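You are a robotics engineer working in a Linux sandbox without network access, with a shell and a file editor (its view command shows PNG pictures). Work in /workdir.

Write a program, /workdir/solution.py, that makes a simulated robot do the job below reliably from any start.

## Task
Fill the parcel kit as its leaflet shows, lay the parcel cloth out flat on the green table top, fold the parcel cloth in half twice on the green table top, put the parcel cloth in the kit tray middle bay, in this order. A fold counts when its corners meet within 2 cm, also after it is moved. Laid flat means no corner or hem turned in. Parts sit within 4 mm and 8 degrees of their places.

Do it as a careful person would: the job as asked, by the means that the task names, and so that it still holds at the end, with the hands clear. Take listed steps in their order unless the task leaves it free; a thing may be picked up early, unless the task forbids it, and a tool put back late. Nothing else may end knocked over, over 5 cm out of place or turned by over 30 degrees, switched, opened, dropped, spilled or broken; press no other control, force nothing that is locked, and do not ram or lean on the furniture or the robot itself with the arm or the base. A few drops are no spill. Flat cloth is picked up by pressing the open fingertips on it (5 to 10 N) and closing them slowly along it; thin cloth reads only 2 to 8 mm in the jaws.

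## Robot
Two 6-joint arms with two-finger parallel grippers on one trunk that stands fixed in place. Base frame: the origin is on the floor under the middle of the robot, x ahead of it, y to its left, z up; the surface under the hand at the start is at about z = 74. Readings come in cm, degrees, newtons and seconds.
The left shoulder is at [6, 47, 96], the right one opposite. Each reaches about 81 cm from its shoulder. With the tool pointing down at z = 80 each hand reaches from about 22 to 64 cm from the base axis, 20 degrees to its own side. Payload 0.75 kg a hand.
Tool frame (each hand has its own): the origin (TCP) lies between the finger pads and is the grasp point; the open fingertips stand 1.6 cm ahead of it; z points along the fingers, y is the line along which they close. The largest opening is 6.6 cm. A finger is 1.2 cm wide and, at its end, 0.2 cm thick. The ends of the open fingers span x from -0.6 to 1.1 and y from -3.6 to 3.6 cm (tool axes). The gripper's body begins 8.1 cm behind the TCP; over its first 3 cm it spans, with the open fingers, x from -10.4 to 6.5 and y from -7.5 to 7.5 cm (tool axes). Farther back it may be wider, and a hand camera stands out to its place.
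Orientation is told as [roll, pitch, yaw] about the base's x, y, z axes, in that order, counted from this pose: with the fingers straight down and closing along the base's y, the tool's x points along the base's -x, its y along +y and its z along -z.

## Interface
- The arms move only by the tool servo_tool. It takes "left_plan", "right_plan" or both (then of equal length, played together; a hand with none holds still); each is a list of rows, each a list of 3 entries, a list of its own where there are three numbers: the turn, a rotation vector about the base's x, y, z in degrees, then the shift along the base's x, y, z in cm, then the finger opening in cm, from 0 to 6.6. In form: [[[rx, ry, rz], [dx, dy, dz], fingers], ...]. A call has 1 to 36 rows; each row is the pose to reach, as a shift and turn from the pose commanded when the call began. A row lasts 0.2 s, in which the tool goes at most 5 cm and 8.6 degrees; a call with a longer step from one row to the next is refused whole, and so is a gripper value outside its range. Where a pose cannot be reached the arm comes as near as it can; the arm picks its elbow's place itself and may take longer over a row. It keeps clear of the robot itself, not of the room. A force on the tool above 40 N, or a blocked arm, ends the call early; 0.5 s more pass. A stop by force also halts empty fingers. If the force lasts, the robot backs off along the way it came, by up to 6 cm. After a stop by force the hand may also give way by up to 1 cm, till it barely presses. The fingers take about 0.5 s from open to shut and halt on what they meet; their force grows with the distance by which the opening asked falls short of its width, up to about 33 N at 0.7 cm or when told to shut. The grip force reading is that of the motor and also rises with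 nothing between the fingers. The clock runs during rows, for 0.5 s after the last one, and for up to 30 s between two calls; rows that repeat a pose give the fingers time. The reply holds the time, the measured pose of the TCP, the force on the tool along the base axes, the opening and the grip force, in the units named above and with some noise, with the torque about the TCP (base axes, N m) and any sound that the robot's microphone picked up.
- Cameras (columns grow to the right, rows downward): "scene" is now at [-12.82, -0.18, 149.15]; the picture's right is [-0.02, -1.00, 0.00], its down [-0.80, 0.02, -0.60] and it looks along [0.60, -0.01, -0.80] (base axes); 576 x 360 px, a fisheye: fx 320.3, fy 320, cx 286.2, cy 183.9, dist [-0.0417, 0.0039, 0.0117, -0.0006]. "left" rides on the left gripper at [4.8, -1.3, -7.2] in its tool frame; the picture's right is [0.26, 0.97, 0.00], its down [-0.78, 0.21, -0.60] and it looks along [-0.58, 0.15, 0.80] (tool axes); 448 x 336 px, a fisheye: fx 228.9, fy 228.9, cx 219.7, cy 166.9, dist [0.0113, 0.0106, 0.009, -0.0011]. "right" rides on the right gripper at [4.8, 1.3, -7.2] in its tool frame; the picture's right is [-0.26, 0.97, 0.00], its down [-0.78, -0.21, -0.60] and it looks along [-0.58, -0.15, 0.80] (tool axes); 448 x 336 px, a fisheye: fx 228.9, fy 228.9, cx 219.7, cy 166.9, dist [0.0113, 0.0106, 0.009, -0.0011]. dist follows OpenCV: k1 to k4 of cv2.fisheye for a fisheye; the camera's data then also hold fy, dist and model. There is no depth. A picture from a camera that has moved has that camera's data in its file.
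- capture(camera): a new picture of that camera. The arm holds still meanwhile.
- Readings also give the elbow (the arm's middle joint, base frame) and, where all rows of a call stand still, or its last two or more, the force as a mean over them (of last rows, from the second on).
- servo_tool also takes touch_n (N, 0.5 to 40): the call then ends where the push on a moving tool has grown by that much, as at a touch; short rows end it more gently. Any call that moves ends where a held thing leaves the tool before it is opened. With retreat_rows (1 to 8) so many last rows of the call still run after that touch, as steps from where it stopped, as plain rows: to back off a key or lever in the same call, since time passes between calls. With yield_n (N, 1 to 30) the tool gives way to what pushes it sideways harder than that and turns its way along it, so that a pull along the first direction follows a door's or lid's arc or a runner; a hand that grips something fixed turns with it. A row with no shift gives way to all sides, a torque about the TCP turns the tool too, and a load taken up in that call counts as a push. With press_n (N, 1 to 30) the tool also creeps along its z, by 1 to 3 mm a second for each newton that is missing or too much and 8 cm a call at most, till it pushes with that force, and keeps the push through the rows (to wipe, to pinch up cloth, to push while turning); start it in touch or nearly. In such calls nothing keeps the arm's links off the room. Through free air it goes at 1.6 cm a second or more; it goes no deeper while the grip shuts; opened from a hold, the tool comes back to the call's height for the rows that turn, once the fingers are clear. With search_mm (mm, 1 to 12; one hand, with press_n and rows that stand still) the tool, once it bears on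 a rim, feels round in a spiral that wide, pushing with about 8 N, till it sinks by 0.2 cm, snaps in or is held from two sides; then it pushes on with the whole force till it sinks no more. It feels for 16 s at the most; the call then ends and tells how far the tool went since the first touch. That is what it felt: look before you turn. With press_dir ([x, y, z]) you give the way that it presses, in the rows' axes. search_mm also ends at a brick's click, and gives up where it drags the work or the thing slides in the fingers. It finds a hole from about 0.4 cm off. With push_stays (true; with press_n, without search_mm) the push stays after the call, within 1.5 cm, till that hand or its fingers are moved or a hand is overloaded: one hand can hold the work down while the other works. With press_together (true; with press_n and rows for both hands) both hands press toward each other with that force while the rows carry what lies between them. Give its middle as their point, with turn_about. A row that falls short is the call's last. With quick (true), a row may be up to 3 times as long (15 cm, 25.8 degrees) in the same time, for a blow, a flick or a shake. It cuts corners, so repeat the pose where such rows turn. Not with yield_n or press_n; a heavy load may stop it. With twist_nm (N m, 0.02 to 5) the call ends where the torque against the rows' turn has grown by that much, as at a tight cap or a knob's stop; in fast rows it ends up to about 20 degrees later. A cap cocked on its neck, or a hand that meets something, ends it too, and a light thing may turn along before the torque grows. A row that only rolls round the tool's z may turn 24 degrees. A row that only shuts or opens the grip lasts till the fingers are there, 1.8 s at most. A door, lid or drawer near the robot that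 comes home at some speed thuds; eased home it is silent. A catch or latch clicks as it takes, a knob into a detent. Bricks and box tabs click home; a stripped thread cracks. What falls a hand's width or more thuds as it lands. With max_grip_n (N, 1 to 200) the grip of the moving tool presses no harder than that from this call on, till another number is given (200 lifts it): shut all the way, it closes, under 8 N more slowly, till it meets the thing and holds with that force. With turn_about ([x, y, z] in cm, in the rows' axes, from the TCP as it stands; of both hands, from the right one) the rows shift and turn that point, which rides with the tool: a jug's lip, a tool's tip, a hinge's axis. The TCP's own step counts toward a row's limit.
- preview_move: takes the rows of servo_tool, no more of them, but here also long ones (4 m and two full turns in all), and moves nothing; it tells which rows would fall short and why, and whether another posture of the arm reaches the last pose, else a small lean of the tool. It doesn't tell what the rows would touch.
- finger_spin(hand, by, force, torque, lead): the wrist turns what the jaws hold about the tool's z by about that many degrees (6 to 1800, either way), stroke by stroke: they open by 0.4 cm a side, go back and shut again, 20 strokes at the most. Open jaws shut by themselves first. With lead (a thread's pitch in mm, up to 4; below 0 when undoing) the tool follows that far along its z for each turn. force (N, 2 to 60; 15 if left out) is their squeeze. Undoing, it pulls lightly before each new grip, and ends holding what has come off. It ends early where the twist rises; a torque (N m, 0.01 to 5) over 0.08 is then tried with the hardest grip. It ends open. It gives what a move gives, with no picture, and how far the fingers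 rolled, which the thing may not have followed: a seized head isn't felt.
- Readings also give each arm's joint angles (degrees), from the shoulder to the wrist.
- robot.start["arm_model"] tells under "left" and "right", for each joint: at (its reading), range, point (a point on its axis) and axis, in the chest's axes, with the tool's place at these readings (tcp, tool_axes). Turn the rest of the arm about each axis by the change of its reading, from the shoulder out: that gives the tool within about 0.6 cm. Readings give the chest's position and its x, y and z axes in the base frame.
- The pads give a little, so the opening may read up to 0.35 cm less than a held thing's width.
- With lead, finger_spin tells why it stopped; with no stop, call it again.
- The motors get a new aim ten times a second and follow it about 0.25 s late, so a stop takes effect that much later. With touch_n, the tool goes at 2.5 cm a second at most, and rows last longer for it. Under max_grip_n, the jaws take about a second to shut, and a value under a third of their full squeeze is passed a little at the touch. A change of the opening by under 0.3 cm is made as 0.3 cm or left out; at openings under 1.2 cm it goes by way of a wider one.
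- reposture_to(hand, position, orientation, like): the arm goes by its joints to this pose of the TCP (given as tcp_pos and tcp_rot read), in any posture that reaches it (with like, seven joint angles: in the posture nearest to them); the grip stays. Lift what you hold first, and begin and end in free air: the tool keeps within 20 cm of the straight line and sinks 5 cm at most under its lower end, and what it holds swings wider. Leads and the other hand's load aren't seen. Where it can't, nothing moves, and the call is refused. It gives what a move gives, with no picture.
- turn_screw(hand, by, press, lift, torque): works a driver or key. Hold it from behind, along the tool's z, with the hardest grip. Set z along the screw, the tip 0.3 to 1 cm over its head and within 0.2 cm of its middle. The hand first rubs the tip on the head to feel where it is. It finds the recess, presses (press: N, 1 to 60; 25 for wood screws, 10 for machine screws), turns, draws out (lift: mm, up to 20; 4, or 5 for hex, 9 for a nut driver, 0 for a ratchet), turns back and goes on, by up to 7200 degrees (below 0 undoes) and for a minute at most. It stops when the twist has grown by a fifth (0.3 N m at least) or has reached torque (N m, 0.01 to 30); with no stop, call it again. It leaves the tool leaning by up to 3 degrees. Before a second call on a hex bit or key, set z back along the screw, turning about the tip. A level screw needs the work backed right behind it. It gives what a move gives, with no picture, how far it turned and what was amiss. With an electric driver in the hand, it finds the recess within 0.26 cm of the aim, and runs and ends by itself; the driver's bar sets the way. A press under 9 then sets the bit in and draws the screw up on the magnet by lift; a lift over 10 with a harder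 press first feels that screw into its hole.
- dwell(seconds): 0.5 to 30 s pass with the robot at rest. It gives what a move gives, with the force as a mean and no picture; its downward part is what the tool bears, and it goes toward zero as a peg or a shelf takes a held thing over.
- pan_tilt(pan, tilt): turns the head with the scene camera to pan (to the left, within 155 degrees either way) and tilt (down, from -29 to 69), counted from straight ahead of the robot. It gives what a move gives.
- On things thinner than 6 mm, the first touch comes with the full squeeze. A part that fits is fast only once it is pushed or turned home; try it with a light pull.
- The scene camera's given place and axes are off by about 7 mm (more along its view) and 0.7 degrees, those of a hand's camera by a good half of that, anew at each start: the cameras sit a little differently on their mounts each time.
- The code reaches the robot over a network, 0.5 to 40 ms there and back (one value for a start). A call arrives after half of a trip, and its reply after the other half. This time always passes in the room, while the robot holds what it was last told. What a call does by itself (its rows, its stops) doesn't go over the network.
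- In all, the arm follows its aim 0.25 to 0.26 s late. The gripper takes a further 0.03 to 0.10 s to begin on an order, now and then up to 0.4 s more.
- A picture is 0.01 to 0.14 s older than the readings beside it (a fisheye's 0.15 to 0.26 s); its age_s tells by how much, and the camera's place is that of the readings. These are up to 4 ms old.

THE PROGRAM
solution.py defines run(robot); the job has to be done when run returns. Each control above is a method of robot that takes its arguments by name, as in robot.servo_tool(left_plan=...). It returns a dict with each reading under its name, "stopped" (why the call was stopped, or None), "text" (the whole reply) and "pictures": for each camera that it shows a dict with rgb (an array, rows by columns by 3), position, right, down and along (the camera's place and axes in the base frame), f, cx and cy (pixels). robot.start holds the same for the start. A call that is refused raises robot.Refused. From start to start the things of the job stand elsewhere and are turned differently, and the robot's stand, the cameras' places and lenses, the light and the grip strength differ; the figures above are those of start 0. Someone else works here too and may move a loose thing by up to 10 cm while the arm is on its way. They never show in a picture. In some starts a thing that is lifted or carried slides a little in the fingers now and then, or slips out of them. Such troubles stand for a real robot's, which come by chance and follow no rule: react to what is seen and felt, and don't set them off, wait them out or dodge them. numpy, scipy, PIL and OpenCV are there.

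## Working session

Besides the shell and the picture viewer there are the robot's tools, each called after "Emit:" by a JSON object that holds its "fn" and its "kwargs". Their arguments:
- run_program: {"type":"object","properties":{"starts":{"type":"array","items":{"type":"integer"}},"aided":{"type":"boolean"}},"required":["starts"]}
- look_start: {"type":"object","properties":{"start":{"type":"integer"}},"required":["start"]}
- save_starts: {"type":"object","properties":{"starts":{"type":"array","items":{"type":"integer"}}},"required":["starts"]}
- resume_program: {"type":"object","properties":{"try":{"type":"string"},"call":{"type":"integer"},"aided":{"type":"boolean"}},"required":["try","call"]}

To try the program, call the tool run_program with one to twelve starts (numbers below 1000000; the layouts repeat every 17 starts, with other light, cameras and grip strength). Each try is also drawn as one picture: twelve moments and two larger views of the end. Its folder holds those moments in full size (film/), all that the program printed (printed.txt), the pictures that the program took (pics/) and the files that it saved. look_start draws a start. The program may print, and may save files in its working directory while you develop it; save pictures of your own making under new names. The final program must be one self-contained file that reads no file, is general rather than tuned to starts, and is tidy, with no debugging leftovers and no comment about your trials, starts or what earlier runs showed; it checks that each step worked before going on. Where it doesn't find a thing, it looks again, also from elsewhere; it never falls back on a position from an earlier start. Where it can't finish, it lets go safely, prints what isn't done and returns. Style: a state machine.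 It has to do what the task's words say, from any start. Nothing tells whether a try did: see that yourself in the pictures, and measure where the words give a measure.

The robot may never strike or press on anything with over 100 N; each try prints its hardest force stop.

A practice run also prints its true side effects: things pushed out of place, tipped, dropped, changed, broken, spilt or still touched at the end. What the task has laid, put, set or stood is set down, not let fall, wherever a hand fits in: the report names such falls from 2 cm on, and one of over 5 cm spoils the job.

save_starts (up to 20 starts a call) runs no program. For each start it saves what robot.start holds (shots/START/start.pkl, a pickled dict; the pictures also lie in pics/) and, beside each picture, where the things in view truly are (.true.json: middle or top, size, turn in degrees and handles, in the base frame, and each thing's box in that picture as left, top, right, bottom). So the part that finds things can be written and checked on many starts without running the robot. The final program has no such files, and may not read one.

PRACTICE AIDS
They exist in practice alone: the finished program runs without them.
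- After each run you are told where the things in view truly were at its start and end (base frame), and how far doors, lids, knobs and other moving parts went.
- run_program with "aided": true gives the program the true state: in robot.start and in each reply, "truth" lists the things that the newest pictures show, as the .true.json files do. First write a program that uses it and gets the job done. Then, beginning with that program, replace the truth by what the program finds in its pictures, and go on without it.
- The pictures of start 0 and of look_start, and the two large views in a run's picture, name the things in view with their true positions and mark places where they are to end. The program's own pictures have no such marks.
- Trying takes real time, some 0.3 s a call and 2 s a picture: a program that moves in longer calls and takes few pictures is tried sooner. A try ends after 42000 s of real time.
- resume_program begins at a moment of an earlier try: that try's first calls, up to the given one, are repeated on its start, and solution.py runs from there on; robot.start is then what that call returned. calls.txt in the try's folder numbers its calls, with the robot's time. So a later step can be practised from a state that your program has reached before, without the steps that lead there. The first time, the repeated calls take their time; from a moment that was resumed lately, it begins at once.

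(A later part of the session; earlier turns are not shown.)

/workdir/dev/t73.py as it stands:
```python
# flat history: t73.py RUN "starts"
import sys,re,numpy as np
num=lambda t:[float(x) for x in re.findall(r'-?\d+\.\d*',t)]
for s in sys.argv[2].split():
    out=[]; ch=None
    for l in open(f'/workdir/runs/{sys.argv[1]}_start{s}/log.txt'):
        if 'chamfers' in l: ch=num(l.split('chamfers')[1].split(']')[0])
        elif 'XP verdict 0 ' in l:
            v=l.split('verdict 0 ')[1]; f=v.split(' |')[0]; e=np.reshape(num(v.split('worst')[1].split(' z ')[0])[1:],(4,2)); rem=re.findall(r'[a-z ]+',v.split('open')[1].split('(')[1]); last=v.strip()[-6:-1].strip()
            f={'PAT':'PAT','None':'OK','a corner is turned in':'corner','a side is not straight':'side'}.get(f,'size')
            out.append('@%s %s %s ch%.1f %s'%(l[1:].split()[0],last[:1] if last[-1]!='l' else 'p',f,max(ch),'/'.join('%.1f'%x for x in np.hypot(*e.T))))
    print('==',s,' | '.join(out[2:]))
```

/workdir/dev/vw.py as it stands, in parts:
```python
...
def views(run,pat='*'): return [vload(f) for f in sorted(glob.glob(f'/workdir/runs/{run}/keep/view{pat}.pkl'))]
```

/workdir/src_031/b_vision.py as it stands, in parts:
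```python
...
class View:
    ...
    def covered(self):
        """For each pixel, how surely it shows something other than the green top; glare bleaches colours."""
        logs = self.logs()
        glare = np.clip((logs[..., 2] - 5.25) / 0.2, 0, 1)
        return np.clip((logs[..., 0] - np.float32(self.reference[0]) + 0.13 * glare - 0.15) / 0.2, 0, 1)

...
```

View /workdir/pics/a.png

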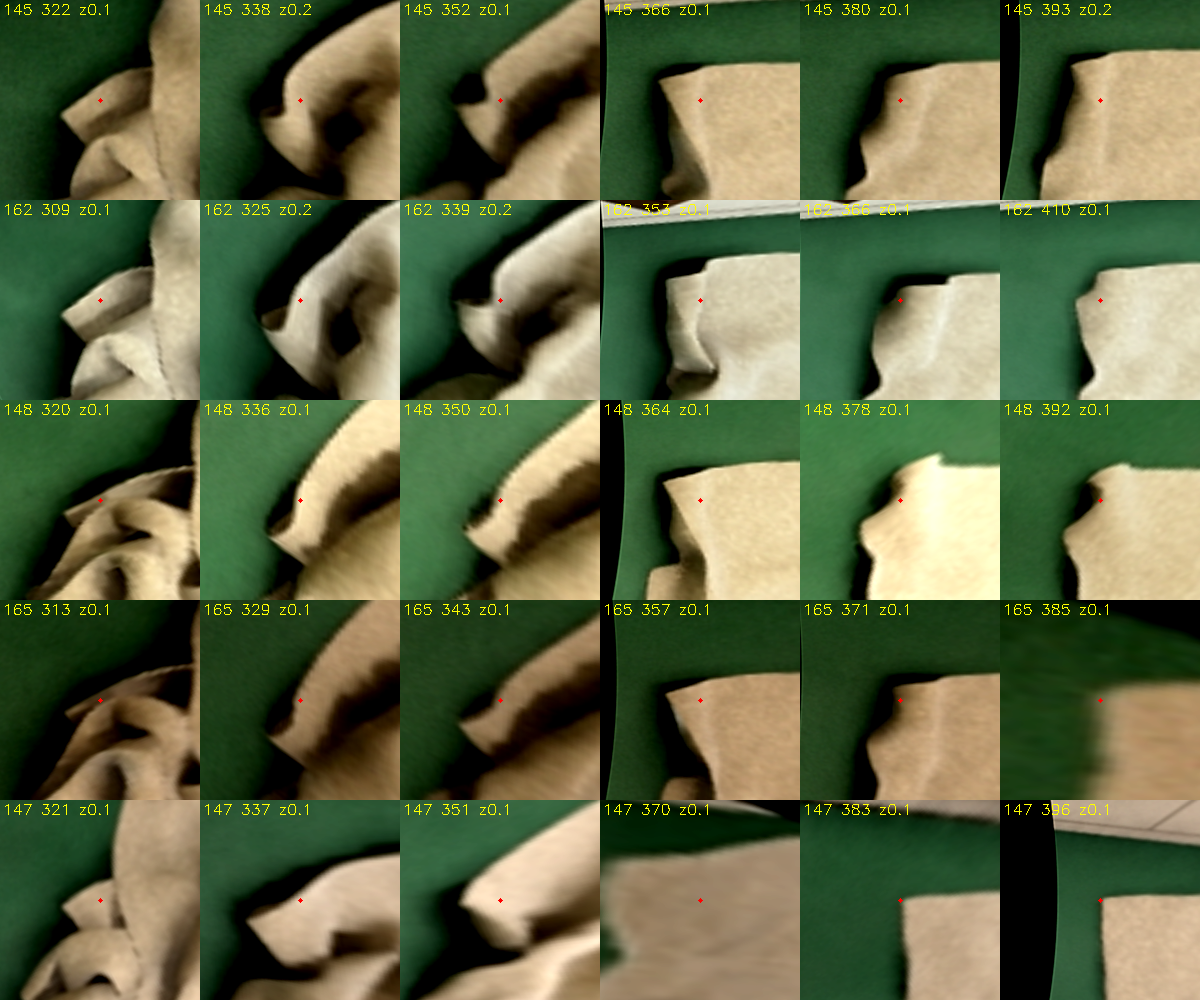

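```bash
cd /workdir/dev; python3 t73.py 029 "123 124 125 126 127 128 129 130 131 132 133" | cut -c1-420; grep -h "pull way" ../runs/031_start{145,162,148,165}/log.txt | grep -E "^\[(3[5-9][0-9]) " | cut -c1-200 | awk '$5==1' 
```

```text
== 123 @338 p size ch11.0 1.5/20.9/0.8/2.2 | @358 p size ch4.6 1.6/11.1/1.4/0.4 | @372 p size ch5.0 0.8/8.7/0.9/1.4 | @386 p OK ch0.4 0.3/0.6/0.3/0.5
== 124 @350 p size ch1.8 1.1/1.3/0.2/5.8 | @370 p side ch0.4 2.5/0.5/0.2/0.4 | @389 p side ch0.3 2.5/0.5/0.2/0.4 | @409 p side ch0.6 2.6/0.5/0.2/0.5 | @440 p size ch0.6 0.7/0.1/0.6/0.1 | @460 p OK ch0.4 0.3/0.5/0.4/0.2 | @475 p OK ch0.4 0.3/0.5/0.4/0.2
== 125 @349 p size ch8.8 0.4/13.8/0.5/0.6 | @363 p size ch2.4 1.3/6.3/1.1/0.4 | @377 p size ch1.6 0.3/3.3/0.8/2.7 | @391 p PAT ch1.7 1.0/2.2/0.8/0.3 | @403 p size ch0.4 1.5/0.3/0.3/0.4 | @417 p OK ch0.3 0.2/0.2/0.4/0.4
== 126 @380 p size ch9.1 0.7/13.5/0.9/1.3 | @394 p size ch0.6 2.0/0.7/0.6/0.1 | @408 p size ch0.3 0.4/0.4/0.4/2.3 | @422 p OK ch0.4 0.0/0.8/0.1/0.1
== 127 @354 p size ch7.2 6.3/9.5/0.6/4.1 | @371 p side ch4.0 5.8/0.2/0.3/0.3 | @391 p side ch0.8 0.3/0.2/0.4/1.4 | @428 p size ch1.9 0.1/4.6/0.3/0.3 | @448 p size ch1.0 1.6/0.1/1.4/0.4 | @464 p side ch0.5 0.1/0.7/0.6/0.9 | @484 p size ch0.9 0.1/0.2/0.1/0.3 | @501 p OK ch0.5 0.1/0.4/0.6/0.4
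== 128 @346 p size ch9.4 0.8/15.6/0.7/1.2 | @360 p size ch2.2 0.4/2.7/5.1/2.3 | @373 p size ch2.4 0.4/6.1/0.5/0.7 | @386 p size ch2.5 1.1/5.3/1.0/0.5 | @399 p size ch2.3 0.4/5.4/0.6/0.8 | @422 p corner ch2.7 0.4/3.6/0.9/3.0 | @436 p size ch2.4 1.8/2.8/1.3/0.7 | @449 p PAT ch1.8 0.4/4.6/0.7/0.7 | @460 p PAT ch1.9 0.4/5.1/0.7/0.7 | @471 p corner ch1.8 0.4/5.1/0.7/0.7 | @485 p corner ch2.4 0.9/3.3/0.6/0.3 | @498 p PAT c
== 129 @439 p size ch11.3 0.8/15.4/0.9/1.5 | @458 p size ch7.8 1.2/10.0/0.9/0.4 | @471 p size ch2.8 0.6/2.3/0.8/2.8 | @484 p side ch0.1 1.2/0.5/0.3/0.6 | @500 p OK ch0.2 0.1/0.1/0.6/0.1
== 130 @370 p size ch8.3 1.4/16.7/0.7/2.1 | @389 p size ch3.1 1.6/8.7/1.5/0.6 | @405 p size ch2.7 0.7/7.7/0.8/1.3 | @424 p size ch3.7 1.4/6.5/1.0/0.4 | @437 p size ch1.1 0.3/3.1/1.0/2.8 | @473 p size ch1.4 5.0/6.8/6.0/5.6 | @498 p size ch2.4 7.3/7.6/7.6/6.8
== 131 @373 p size ch16.5 1.7/19.1/0.2/1.7 | @387 p size ch3.7 1.0/2.5/4.8/2.9 | @401 p size ch1.8 0.6/3.5/0.9/2.4 | @415 p PAT ch1.6 0.6/2.7/0.5/0.3 | @427 p PAT ch1.4 0.6/2.4/0.5/0.3 | @439 p corner ch1.6 0.6/2.5/0.5/0.3 | @453 p PAT ch1.5 0.1/3.1/0.3/0.2 | @465 p PAT ch1.6 0.1/3.2/0.1/0.2 | @477 p corner ch1.6 0.1/3.0/0.1/0.2 | @491 p PAT ch1.3 0.6/2.3/0.6/0.4 | @503 p PAT ch1.6 0.6/2.7/0.6/0.4 | @515 p corner ch1
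== 132 @317 p size ch7.4 8.4/6.1/1.2/5.8 | @330 p size ch2.0 9.0/0.4/0.6/0.3 | @343 p size ch0.9 0.3/0.5/0.2/4.1 | @356 p OK ch0.3 0.7/0.6/0.5/0.2
== 133 @334 p size ch10.0 1.9/16.2/0.7/2.4 | @347 p size ch0.4 2.8/0.4/0.1/0.4 | @361 p OK ch0.2 0.2/0.2/0.8/0.1
[352 712] pull way 1 1.60 0 (((42.90 20.15) (51.92 27.89)) ((26.30 -6.45) (24.97 -10.60))) 1.50 ((P(42.66 19.92 75.60|x -29.4|z 0.147 0.147 -0.978) P(26.78 -6.22 75.64|x -117.5|z -0.147 0.147 -0.978))
[380 770] pull way 1 1.60 0 (((51.10 23.95) (51.92 28.25)) ((25.70 -8.05) (24.97 -10.60))) 1.84 ((P(51.12 23.67 75.64|x -10.3|z 0.147 0.147 -0.978) P(26.18 -7.82 75.64|x -117.5|z -0.147 0.147 -0.978))
[366 749] pull way 1 1.60 0 (((50.90 25.55) (52.22 29.20)) ((26.10 -7.45) (25.28 -10.60))) 1.80 ((P(51.13 25.45 75.60|x 156.7|z 0.000 0.000 -1.000) P(26.58 -7.23 75.63|x -117.7|z -0.147 0.147 -0.978))
[350 673] pull way 1 1.60 0 (((41.50 18.82) (52.22 27.91)) ((28.70 -10.98) (25.28 -10.53))) 1.44 ((P(41.50 18.54 75.65|x -30.7|z 0.201 0.054 -0.978) P(28.83 -10.77 75.60|x -120.3|z 0.000 0.000 -1.000)
[378 729] pull way 1 1.60 0 (((52.10 25.42) (52.22 28.96)) ((25.50 -8.38) (25.28 -10.60))) 1.68 ((P(52.33 25.32 75.60|x 156.7|z 0.000 0.000 -1.000) P(25.98 -8.16 75.63|x -117.7|z -0.147 0.147 -0.978))
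[371 715] pull way 1 1.60 0 (((51.30 25.57) (52.22 29.20)) ((25.50 -8.83) (25.28 -10.60))) 1.53 ((P(51.53 25.47 75.60|x 156.8|z 0.000 0.000 -1.000) P(25.98 -8.61 75.63|x -117.8|z -0.147 0.147 -0.978))
```

```bash
cd /workdir/dev; ls ../runs/031_start162/dbg | sed -n '/036[0-9]/p' | tr '\n' ' '; grep -n "def covered" -A22 ../src/b_vision.py; grep -n "def share" -B30 -A12 ../src/b_vision.py | sed -n 1,70p; python3 - <<'E'
from vw import *
tiles=[]
for run,n in (('031_start162',369),('031_start162',528),('031_start148',452),('031_start151',517)):
    for v in views(run):
        if n-1<=v.n<=n:
            c=v.covered(); im=v.rgb.copy(); im[c<0.2]=im[c<0.2]//2+np.uint8([60,0,60]); tiles.append(cv2.resize(np.hstack([v.rgb,im]),None,fx=.8,fy=.8)); print(run,v.n,v.name)
tiles+=[0*tiles[0]]*(len(tiles)%2)
Image.fromarray(np.vstack([np.hstack(tiles[i:i+2]) for i in range(0,len(tiles),2)])).save('/workdir/pics/a.png')
E
```

```text
0364_v-left.jpg 0365_v-right.jpg 0366_top.jpg 0366_v-scene.jpg 0368_v-left.jpg 0369_v-right.jpg 66:    def covered(self):
67-        """For each pixel, how surely it shows something other than the green top; glare bleaches colours."""
68-        logs = self.logs()
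69-        glare = np.clip((logs[..., 2] - 5.25) / 0.2, 0, 1)
70-        return np.clip((logs[..., 0] - np.float32(self.reference[0]) + 0.13 * glare - 0.15) / 0.2, 0, 1)
71-
72-    @property
73-    def eye(self):
74-        return pos(self.frame)
75-
76-    def pixel(self, points):
77-        local = (np.asarray(points) - self.eye) @ self.frame[:3, :3]
78-        f, fy, cx, cy, k = self.lens
79-        radius = norm(local[..., :2]) + 1e-9
80-        angle = np.minimum(np.arctan2(radius, local[..., 2]), 1.6)
81-        a2 = angle * angle
82-        bent = angle * (1 + a2 * (k[0] + a2 * (k[1] + a2 * (k[2] + a2 * k[3])))) / radius
83-        return np.stack([cx + f * bent * local[..., 0], cy + fy * bent * local[..., 1]], -1)
84-
85-    def hide(self, points, grow=0):
86-        """Marks the convex body with these corners as hidden."""
87-        a, b = np.triu_indices(len(points), 1)
88-        share = np.linspace(0, 1, 5)[:, None, None]
18-    "wax": ((0.85, -0.20, 0.05), (1.50, -0.03, -0.9), 0.085),
19-    "dark wax": ((1.08, -0.09, -1.1), (1.70, 0.05, -2.0), 0.110),
20-    "handle": ((0.62, -0.05, -0.5), (0.78, 0.12, -1.4), 0.075),
21-}
22-STAND = (np.array([-30.0, -59.0, 0.0]), np.array([17.9, 59.0, 83.7]))
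23-
24-
25-class View:
26-    """A picture, the pose of its camera, and which pixels the robot itself hides."""
27-
28-    def __init__(self, picture, frame, reference=None):
29-        self.lens = tuple(picture[k] for k in ("f", "fy", "cx", "cy", "dist"))
30-        self.frame = frame
31-        self.rgb = np.asarray(picture["rgb"], np.uint8)
32-        self.hidden = np.zeros(self.rgb.shape[:2], np.uint8)
33-        self.arm = self.q = None
34-        self.floor = 0.0
35-        logs = self.logs().reshape(-1, 3)[::5]
36-        green = logs[(logs[:, 0] < -0.14) & (logs[:, 1] > 0.05) & (logs[:, 2] > 3.8)]
37-        if len(green) < 0.02 * len(logs) and reference is not None:
38-            self.reference = reference
39-        else:
40-            green = green[norm(green[:, :2] - np.median(green[:, :2], 0)) < 0.08]
41-            self.reference = np.median(green, 0)
42-        self.maps = None
43-
44-    def logs(self):
45-        L = np.log(cv2.GaussianBlur(self.rgb.astype(np.float32), (0, 0), 0.7) + 4)
46-        return np.dstack([L[..., 0] - L[..., 1], L[..., 1] - L[..., 2], L[..., 1]])
47-
48:    def share(self, *materials):
49-        """For each pixel, the chance that it shows one of these materials."""
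50-        if self.maps is None:
51-            colour = self.logs() - self.reference.astype(np.float32)
52-            noise = 0.015 * np.exp(-np.minimum(colour[..., 2], 0))
53-            odds = {}
54-            for name, (lit, shaded, spread) in MATERIALS.items():
55-                scale = np.float32([1 / spread, 1 / spread, 1 / 0.16])
56-                way = np.float32(np.subtract(shaded, lit)) * scale
57-                miss = (colour - np.float32(lit)) * scale
58-                miss -= np.clip(miss @ way / (way @ way), 0, 1)[..., None] * way
59-                widen = 1 + (noise / spread) ** 2
60-                square = (miss[..., 0] ** 2 + miss[..., 1] ** 2) / widen + miss[..., 2] ** 2
031_start162 368 v-left
031_start162 369 v-right
031_start162 528 v-left
031_start148 452 v-left
031_start151 517 v-left
```

View /workdir/pics/a.png

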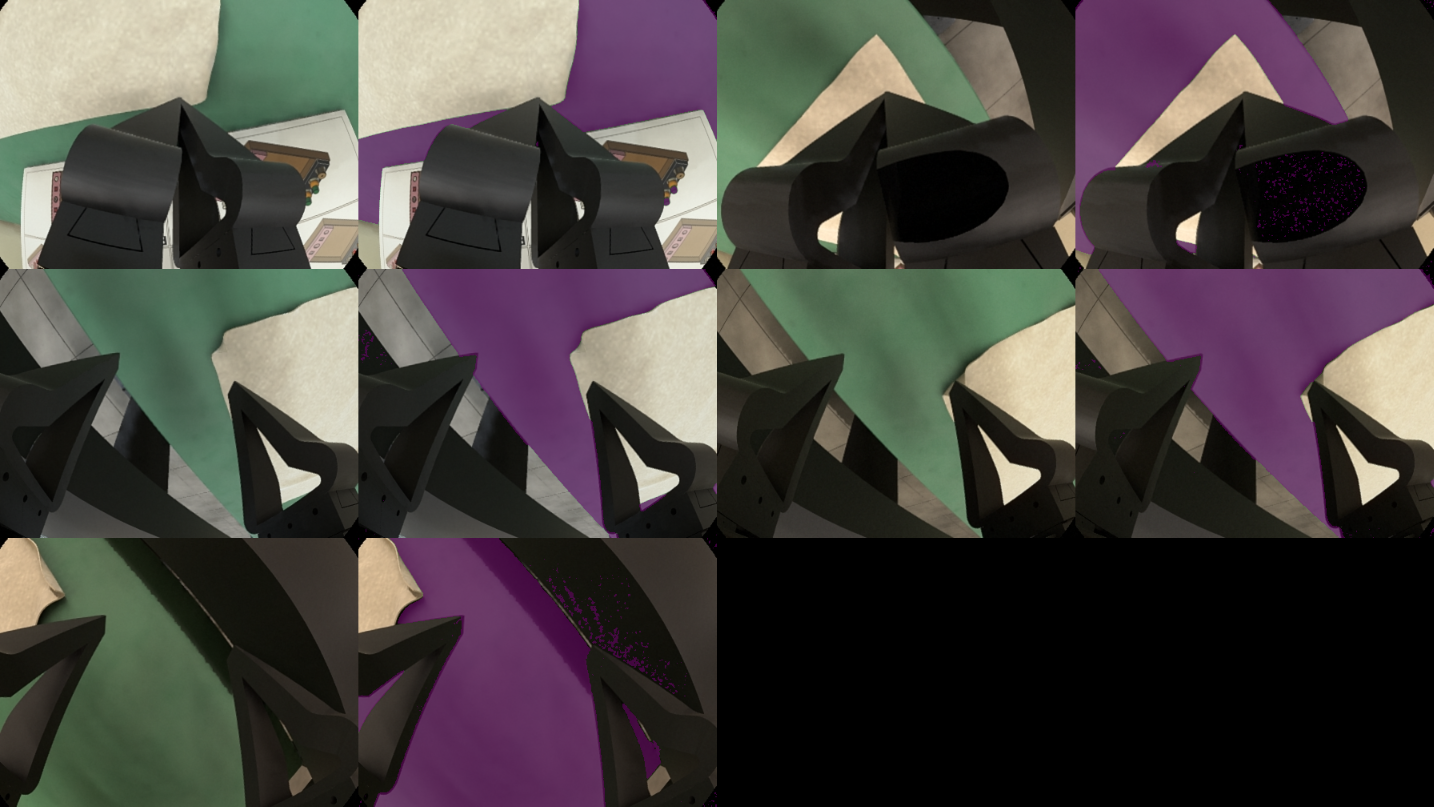

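```bash
cd /workdir; for r in 019 020 021 022 023 024 025 026 029 031; do echo -n "$r n=$(ls -d runs/${r}_* 2>/dev/null | wc -l): "; for d in $(ls -d runs/${r}_* 2>/dev/null| head -3); do grep -h "REAL MIN" $d/log.txt 2>/dev/null | tr '\n' ' '; done; echo; done; grep -h " did " runs/031_start139/log.txt | awk '{printf "%s %s %s; ", $1,$4,$NF}' | cut -c1-1500; echo; cat src/z_job.py | sed -n 75,180p
```

```text
019 n=1: [304 591] REAL MIN 16.98 cpu 4.21 
020 n=1: [303 603] REAL MIN 16.34 cpu 4.35 
021 n=12: [681 1438] REAL MIN 129.72 cpu 116.22 [472 887] REAL MIN 72.46 cpu 78.17 [556 1132] REAL MIN 105.36 cpu 111.87 
022 n=12: [377 796] REAL MIN 97.65 cpu 64.93 [372 818] REAL MIN 84.85 cpu 62.60 [257 610] REAL MIN 61.30 cpu 51.71 
023 n=1: 
024 n=1: 
025 n=12: [660 1310] REAL MIN 93.52 cpu 131.01 [474 931] REAL MIN 65.67 cpu 85.08 [527 1059] REAL MIN 67.04 cpu 92.09 
026 n=12: [527 1071] REAL MIN 93.62 cpu 113.55 [564 1092] REAL MIN 95.60 cpu 115.53 [440 823] REAL MIN 50.74 cpu 69.62 
029 n=12: [515 1024] REAL MIN 88.21 cpu 140.38 [592 1125] REAL MIN 92.54 cpu 121.24 [547 1111] REAL MIN 97.59 cpu 111.37 
031 n=12: [604 1208] REAL MIN 90.39 cpu 119.14 [516 1042] REAL MIN 87.84 cpu 99.40 [492 953] REAL MIN 77.72 cpu 85.90 
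[3 wake 0.33; [35 calibrate 3.97; [35 survey 4.54; [41 take 5.74; [51 pass 7.54; [70 seat 9.79; [77 take 10.54; [87 pass 12.21; [102 seat 14.33; [108 take 14.89; [121 seat 16.10; [128 take 16.81; [134 set 17.34; [141 take 17.96; [155 seat 18.82; [161 take 19.24; [173 seat 20.32; [179 take 20.88; [193 seat 22.27; [199 take 22.64; [209 seat 23.68; [215 take 24.19; [229 seat 25.58; [236 take 26.23; [243 set 27.02; [250 take 27.83; [264 seat 30.04; [280 take 32.83; [286 set 33.68; [293 take 34.70; [307 seat 36.68; [313 take 37.43; [327 seat 39.95; [327 take 39.95; [334 inspect 40.50; [346 draw 46.17; [350 inspect 46.55; [360 pull 50.06; [364 inspect 50.34; [374 pull 53.67; [378 inspect 53.98; [388 pull 57.00; [392 inspect 57.28; [402 pull 58.98; [406 inspect 59.22; [422 fold 63.26; [426 inspect 63.47; [461 fold 71.00; [466 inspect 71.50; [467 stow 71.54; [480 slide 74.55; [486 inspect 74.80; [511 stow 80.50; [521 square 84.24; [523 check 84.43; [524 finish 84.60; 

        return self.cloth.spread(-1)

    def wipe(self):
        return self.cloth.wipe()

    def fetch(self):
        return self.cloth.fetch()

    def fold(self):
        return self.cloth.fold()

    def fold_over(self):
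        return self.cloth.fold_over()

    def slide(self):
        return self.cloth.slide()

    def stow(self):
        return self.cloth.stow()

    def square(self):
        return self.cloth.square()

    def check(self):
        return self.cloth.check()

    def regain(self):
        """Lays down whatever of the cloth the hands still hold."""
        self.cloth.put_down()
        return "inspect"

    def recover(self):
        """Frees the hands, looks at everything anew, and goes back to the step that is due."""
        rig, finder, kit = self.rig, self.finder, self.kit
        for arm in rig.arms[::-1]:
            if arm.load and not holds(arm, arm.load.shape):
                if rig.other(arm).load is None:
                    arm.load.T = arm.tcp @ arm.held
                    finder.lose(arm.load)
                arm.load = None
        if rig.left.load and rig.right.load:
            kit.let_go(rig.left, OPEN, 8)
        for arm in rig.arms:
            if not arm.load and arm.grip < 1:
                rig.fingers({arm: OPEN})
            rig.rise(arm)
        if not self.calibrated:
            rig.park(*rig.arms)
            return "calibrate"
        if not self.carrier:
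            kit.check_slot()
        rig.park(*rig.arms)
        tray = finder.tray.T
        finder.refresh(finder.overview())
        snap('recover', finder.scene)  # DBG
        if not self.carrier:
            finder.look_around([finder.scene], (False, True))
            return "take"
        arm, thing = self.carrier, self.carrier.load
        moved = norm(pos(finder.tray.T) - pos(tray)) > 1
        crowded = kit.staging(arm, thing, arm.held, kit.free_spots(thing))[1] is None
        if thing.standing and thing.shape is kit.slot.shape and (moved or crowded):
            return "seat" if arm is rig.right else "pass on" if isinstance(thing.shape, Block) else "set down"
        return "set down"

    def give_up(self):
        """Puts down what the hands hold, and tells what is left to do."""
        left = [f"the {slot.shape.name} is not in its place" for slot in self.kit.slots if not slot.thing]
        print("Not done:", "; ".join(left + list(Cloth.DUTIES[self.cloth.stage:])))
        for arm in self.rig.arms[::-1]:
            if arm.load:
                self.kit.abandon(arm)
        if not self.kit.slot:
            self.cloth.put_down()
        return "finish"

    def finish(self):
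        for arm in self.rig.arms:
            self.rig.rise(arm)
        self.rig.park(*self.rig.arms)
        return "done"

    STATES = {"wake": wake, "calibrate": calibrate, "survey": survey, "take": take, "pass on": pass_on,
              "set down": set_down, "seat": seat, "recover": recover, "inspect": inspect, "draw out": draw_out,
              "pull": pull, "pat": pat, "turn over": turn_over, "wipe": wipe, "spread": spread, "fetch": fetch,
              "fold": fold, "fold over": fold_over, "slide": slide, "stow": stow, "square": square, "check": check,
              "regain": regain, "give up": give_up, "finish": finish}

    def run(self, state="wake"):
        best, idle = self.progress, 0
        while state != "done":
            dbg.mark(self, state, globals())  # DBG
            try:
                state = self.STATES[state](self)
            except Retry as problem:
                print(f"{state}: {problem}")
                log('RETRY', problem)  # DBG
                state = {"give up": "finish", "finish": "done"}.get(state, "recover" if self.kit.slot else "regain")
            best, idle = max(best, self.progress), 0 if self.progress > best else idle + 1
            if idle >= self.PATIENCE["kit" if self.kit.slot else "cloth"] and state not in ("give up", "finish", "done"):
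                state = "give up"


def run(robot):
    if (again := dbg.resumed(robot, globals())): return again[0].run(again[1])  # DBG
    Job(robot).run()
```

```bash
cd /workdir; grep -n "def glide" -A32 src/d_rig.py; grep -n "def must" -A22 src/d_rig.py; grep -n "def verdict" -A16 dev/dbg.py; cat dev/t81.py; sed -n 1,60p dev/t59.py
```

```text
125:    def glide(self, stops, step=2.0, force=0, **options):
126-        """Moves the tools in step with each other, each straight through its list of poses, pressing down with any force."""
127-        stops = {arm: [arm.tcp, *poses] for arm, poses in stops.items()}
128-        legs = {arm: [(A, pos(B) - pos(A), rotvec(B[:3, :3] @ A[:3, :3].T)) for A, B in zip(poses, poses[1:])]
129-                for arm, poses in stops.items()}
130-        rows = np.max([[max(norm(shift) / step, norm(spin) / 6, 1e-3) for _, shift, spin in own]
131-                       for own in legs.values()], 0)
132-        ends = np.r_[0, np.cumsum(rows)]
133-        moments = np.interp(eased(ends[-1]) * ends[-1], ends, np.arange(len(ends)))
134-        paths = {}
135-        for arm, own in legs.items():
136-            index = np.minimum(moments.astype(int), len(own) - 1)
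137-            poses = [pose(pos(own[k][0]) + s * own[k][1], rot(s * own[k][2]) @ own[k][0][:3, :3])
138-                     for k, s in zip(index, moments - index)]
139-            paths[arm] = arm.ik(np.array(poses))[0]
140-            if np.abs(np.diff(np.vstack([arm.joints, paths[arm]]), axis=0)).max() > 40:
141-                raise Retry(f"the {arm.name} arm cannot go that way")
142-            if force:
143-                paths[arm] = np.array([arm.pressing(q, force) for q in paths[arm]])
144-        self.must(paths, **options)
145-
146-    def settle(self, arm, T, point=(0, 0, 0), within=0.06):
147-        """Corrects the last bit, until this point of the tool is over its place at T."""
148-        for _ in range(4):
149-            miss = apply(arm.tcp, point) - apply(T, point)
150-            log('settle', miss) if VERBOSE else 0  # DBG
151-            if norm(miss * (1, 1, 0.3)) < within:
152-                return
153-            self.must({arm: arm.ik(T)[0][None]})
154-
155-    def fingers(self, openings, force=200, step=OPEN):
156-        """Opens or shuts the fingers by so many cm a row; tells whether nothing stopped them."""
157-        for attempt in range(3):
109:    def must(self, paths, **options):
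110-        stopped = self.follow(paths, **options)
111-        if stopped:
112-            raise Retry(f"a move was stopped: {stopped}")
113-
114-    def slide(self, arm, *poses, step=3.0, **options):
115-        """Moves the tool straight through these poses."""
116-        self.must({arm: self.way(arm, poses, step)}, **options)
117-
118-    @staticmethod
119-    def way(arm, poses, step):
120-        path = np.vstack([arm.line(A, B, step) for A, B in zip([arm.tcp, *poses], poses)])
121-        if np.abs(np.diff(np.vstack([arm.joints, path]), axis=0)).max() > 40:
122-            raise Retry(f"the {arm.name} arm cannot go that way")
123-        return path
124-
125-    def glide(self, stops, step=2.0, force=0, **options):
126-        """Moves the tools in step with each other, each straight through its list of poses, pressing down with any force."""
127-        stops = {arm: [arm.tcp, *poses] for arm, poses in stops.items()}
128-        legs = {arm: [(A, pos(B) - pos(A), rotvec(B[:3, :3] @ A[:3, :3].T)) for A, B in zip(poses, poses[1:])]
129-                for arm, poses in stops.items()}
130-        rows = np.max([[max(norm(shift) / step, norm(spin) / 6, 1e-3) for _, shift, spin in own]
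131-                       for own in legs.values()], 0)
147:def verdict(c,fault):
148-    C=own()
149-    if C is None or ECHO[0] or QUIET[0]: return fault
150-    if c.folds:
151-        log('XP verdict',c.folds,fault); quick(c,'looked')
152-        return None if V.get('go on') else fault
153-    e=errors(C); worst=np.linalg.norm(e,axis=1).max()
154-    log('XP verdict',0,fault,'| worst %.1f'%worst,e.round(1).tolist(),'z',(C[:,2]-74).round(1).tolist(),'open',tc()['lies_open'],c.remedies)
155-    if not fault and worst>V.get('worst',1.5) and V.get('veto',0)>0: V['veto']-=1; return 'VETO'
156-    return fault
# turning over and wiping on the kinematic stand-in
exec(open('/workdir/dev/t22.py').read().split('for s in eval')[0])
def cut(F,ds):
    P=[]
    for k,d in enumerate(ds): P+=[F[k]+1.41*d*unit(F[k-1]-F[k]),F[k]+1.41*d*unit(F[k-3]-F[k])] if d else [F[k]]
    return np.array(P)
for s in eval(sys.argv[1]):
    job=fake.make(G,s); R=job.rig.robot; c=job.cloth; print('==',s,'front',job.finder.front,'board %.1f wall %.1f'%(c.board,c.wall),'place',c.place[:2],flush=True)
    c.hands.stretch=lambda p:36.8
    F=rect(c.place,SHORT*X,LONG*Y); c.remedies=['draw out']+['pull']*4; c.areas=[.5,.8,.9,.95,.96]
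    R.poly=cut(F,(2.2,0,0,0)); c.expect(c.place,X*SHORT,Y*LONG)
    print(' ',step(job,'inspect'),step(job,'pat'),got('pat way',lambda a:(a[1],a[2],a[5]))); L.clear()
    print(' ',step(job,'inspect'),step(job,'turn over'),got('pair',lambda a:a[1:]),got('lay',lambda a:(a[1:8],tilts(a[8]))),c.face); L.clear()
    m=on_table(c.expected.min(0)+c.expected.max(0))*(.5,.5,1); print('  middle',m)
    F=rect(m,SHORT*X,LONG*Y); R.poly=cut(F,(3.5,3.5,0,2.2))
    print(' ',step(job,'inspect'),got('shape',lambda a:a[1:]),step(job,'wipe'),got('wipe way',lambda a:(a[1:6],a[6] is not None and tilts([a[6]]))),got('wipe',lambda a:(a[1],a[2] is not None and tilts([a[2]])))); L.clear()
# the cloth states on the kinematic stand-in with a drawn cloth
exec(open('/workdir/dev/t22.py').read().split('for s in eval')[0])
pw=lambda a:(a[1],a[2],a[3],a[5],a[6] and [tilts(p) for p in a[6]])
for s in eval(sys.argv[1]):
    job=fake.make(G,s); R=job.rig.robot; c=job.cloth; print('==',s,'front',job.finder.front,'board %.1f wall %.1f leaflet end'%(c.board,c.wall),apply(job.finder.leaflet.T,[[0,-21,0]])[0,:2],'place',c.place[:2],flush=True)
    c.hands.stretch=lambda p:36.8
    if 'heap' in sys.argv:
        t=next(t for t in R.truth if t['name']=='parcel cloth'); P=np.array(t['corners']+t['own_corners'])[:,:2]; R.poly=cv2.convexHull(np.float32(P))[:,0]
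        step(job,'inspect'); print(step(job,'draw out'),got('draw way',lambda a:round(a[3],1))); w=[a for a in L if a[0]=='draw way'][-1]; L.clear()
        a,b=on_table(np.array(w[2])); R.poly=np.array([a+(-2.5,2.5,0),b+(-1.5,-2,0),b+(27,2,0),b+(24,16,0),a+(19,-6,0),a+(11,0,0),a+(3,4,0)])
        print(' ',step(job,'inspect'),step(job,'pull'),got('pull way',pw)); L.clear()
        F=rect(c.place,SHORT*X,LONG*Y); R.poly=F+[(0,0,0),(1,2,0),(0,0,0),(3,-4,0)]
        print(' ',step(job,'inspect'),step(job,'pull'),got('pull way',pw)); L.clear()
    F=rect(c.place,SHORT*X,LONG*Y); c.remedies=['draw out','pull','pull']
    G['dbg'].V['share']=float(os.environ.get('SHARE',1))
    if 'untuck' in sys.argv:
        for k in range(4):
            d=1.1; R.poly=np.array([*F[:k],F[k]+1.41*d*unit(F[k-1]-F[k]),F[k]+1.41*d*unit(F[k-3]-F[k]),*F[k+1:]]); c.remedies=['draw out','pull','pull']; c.expect(c.place,X*SHORT,Y*LONG)
            print('  ',step(job,'inspect')[:15],step(job,'pat'),got('pat way',lambda a:(a[1],a[2],a[4])),end=''); L.clear()
        print()
    if 'fold' in sys.argv:
        R.poly=F; c.expect(c.place,X*SHORT,Y*LONG)
        print(' ',step(job,'inspect'),step(job,'fold'),got('fold way',lambda a:(a[2],a[3])),end=' '); t=[a[2] for a in L if a[0]=='fold way'][-1]; L.clear()
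        R.poly=rect(on_table(t)+(SHORT/4-.4)*X,15*X,42.3*Y); step(job,'inspect')
        print(step(job,'fold over'),got('fold over way',lambda a:(a[2],a[3],tilts(a[4]))),got('wipe',lambda a:(a[1],tilts([a[2]])))); L.clear()
        if c.folds!=2: continue
        R.poly=rect(on_table(c.expected.mean(0)),15.6*np.cross(Z,c.closed),21*c.closed); step(job,'inspect')
        print('   ',step(job,'stow')[:12],step(job,'slide'),got('slide way',lambda a:(a[1],a[4],a[6])),got('dragged',lambda a:round(a[1][0][2])),end=' '); L.clear()
        if not c.slides: print(); continue
        R.poly=rect(on_table(c.expected.mean(0)),15.6*np.cross(Z,c.closed),21*c.closed); step(job,'inspect')
        print(step(job,'stow'),got('packet',lambda a:a[1:]),got('stow way',lambda a:(a[2],tilts(a[3]))),step(job,'square'),got('jog',lambda a:a[1] and tilts(a[1])),step(job,'check')[:12]); L.clear()
```

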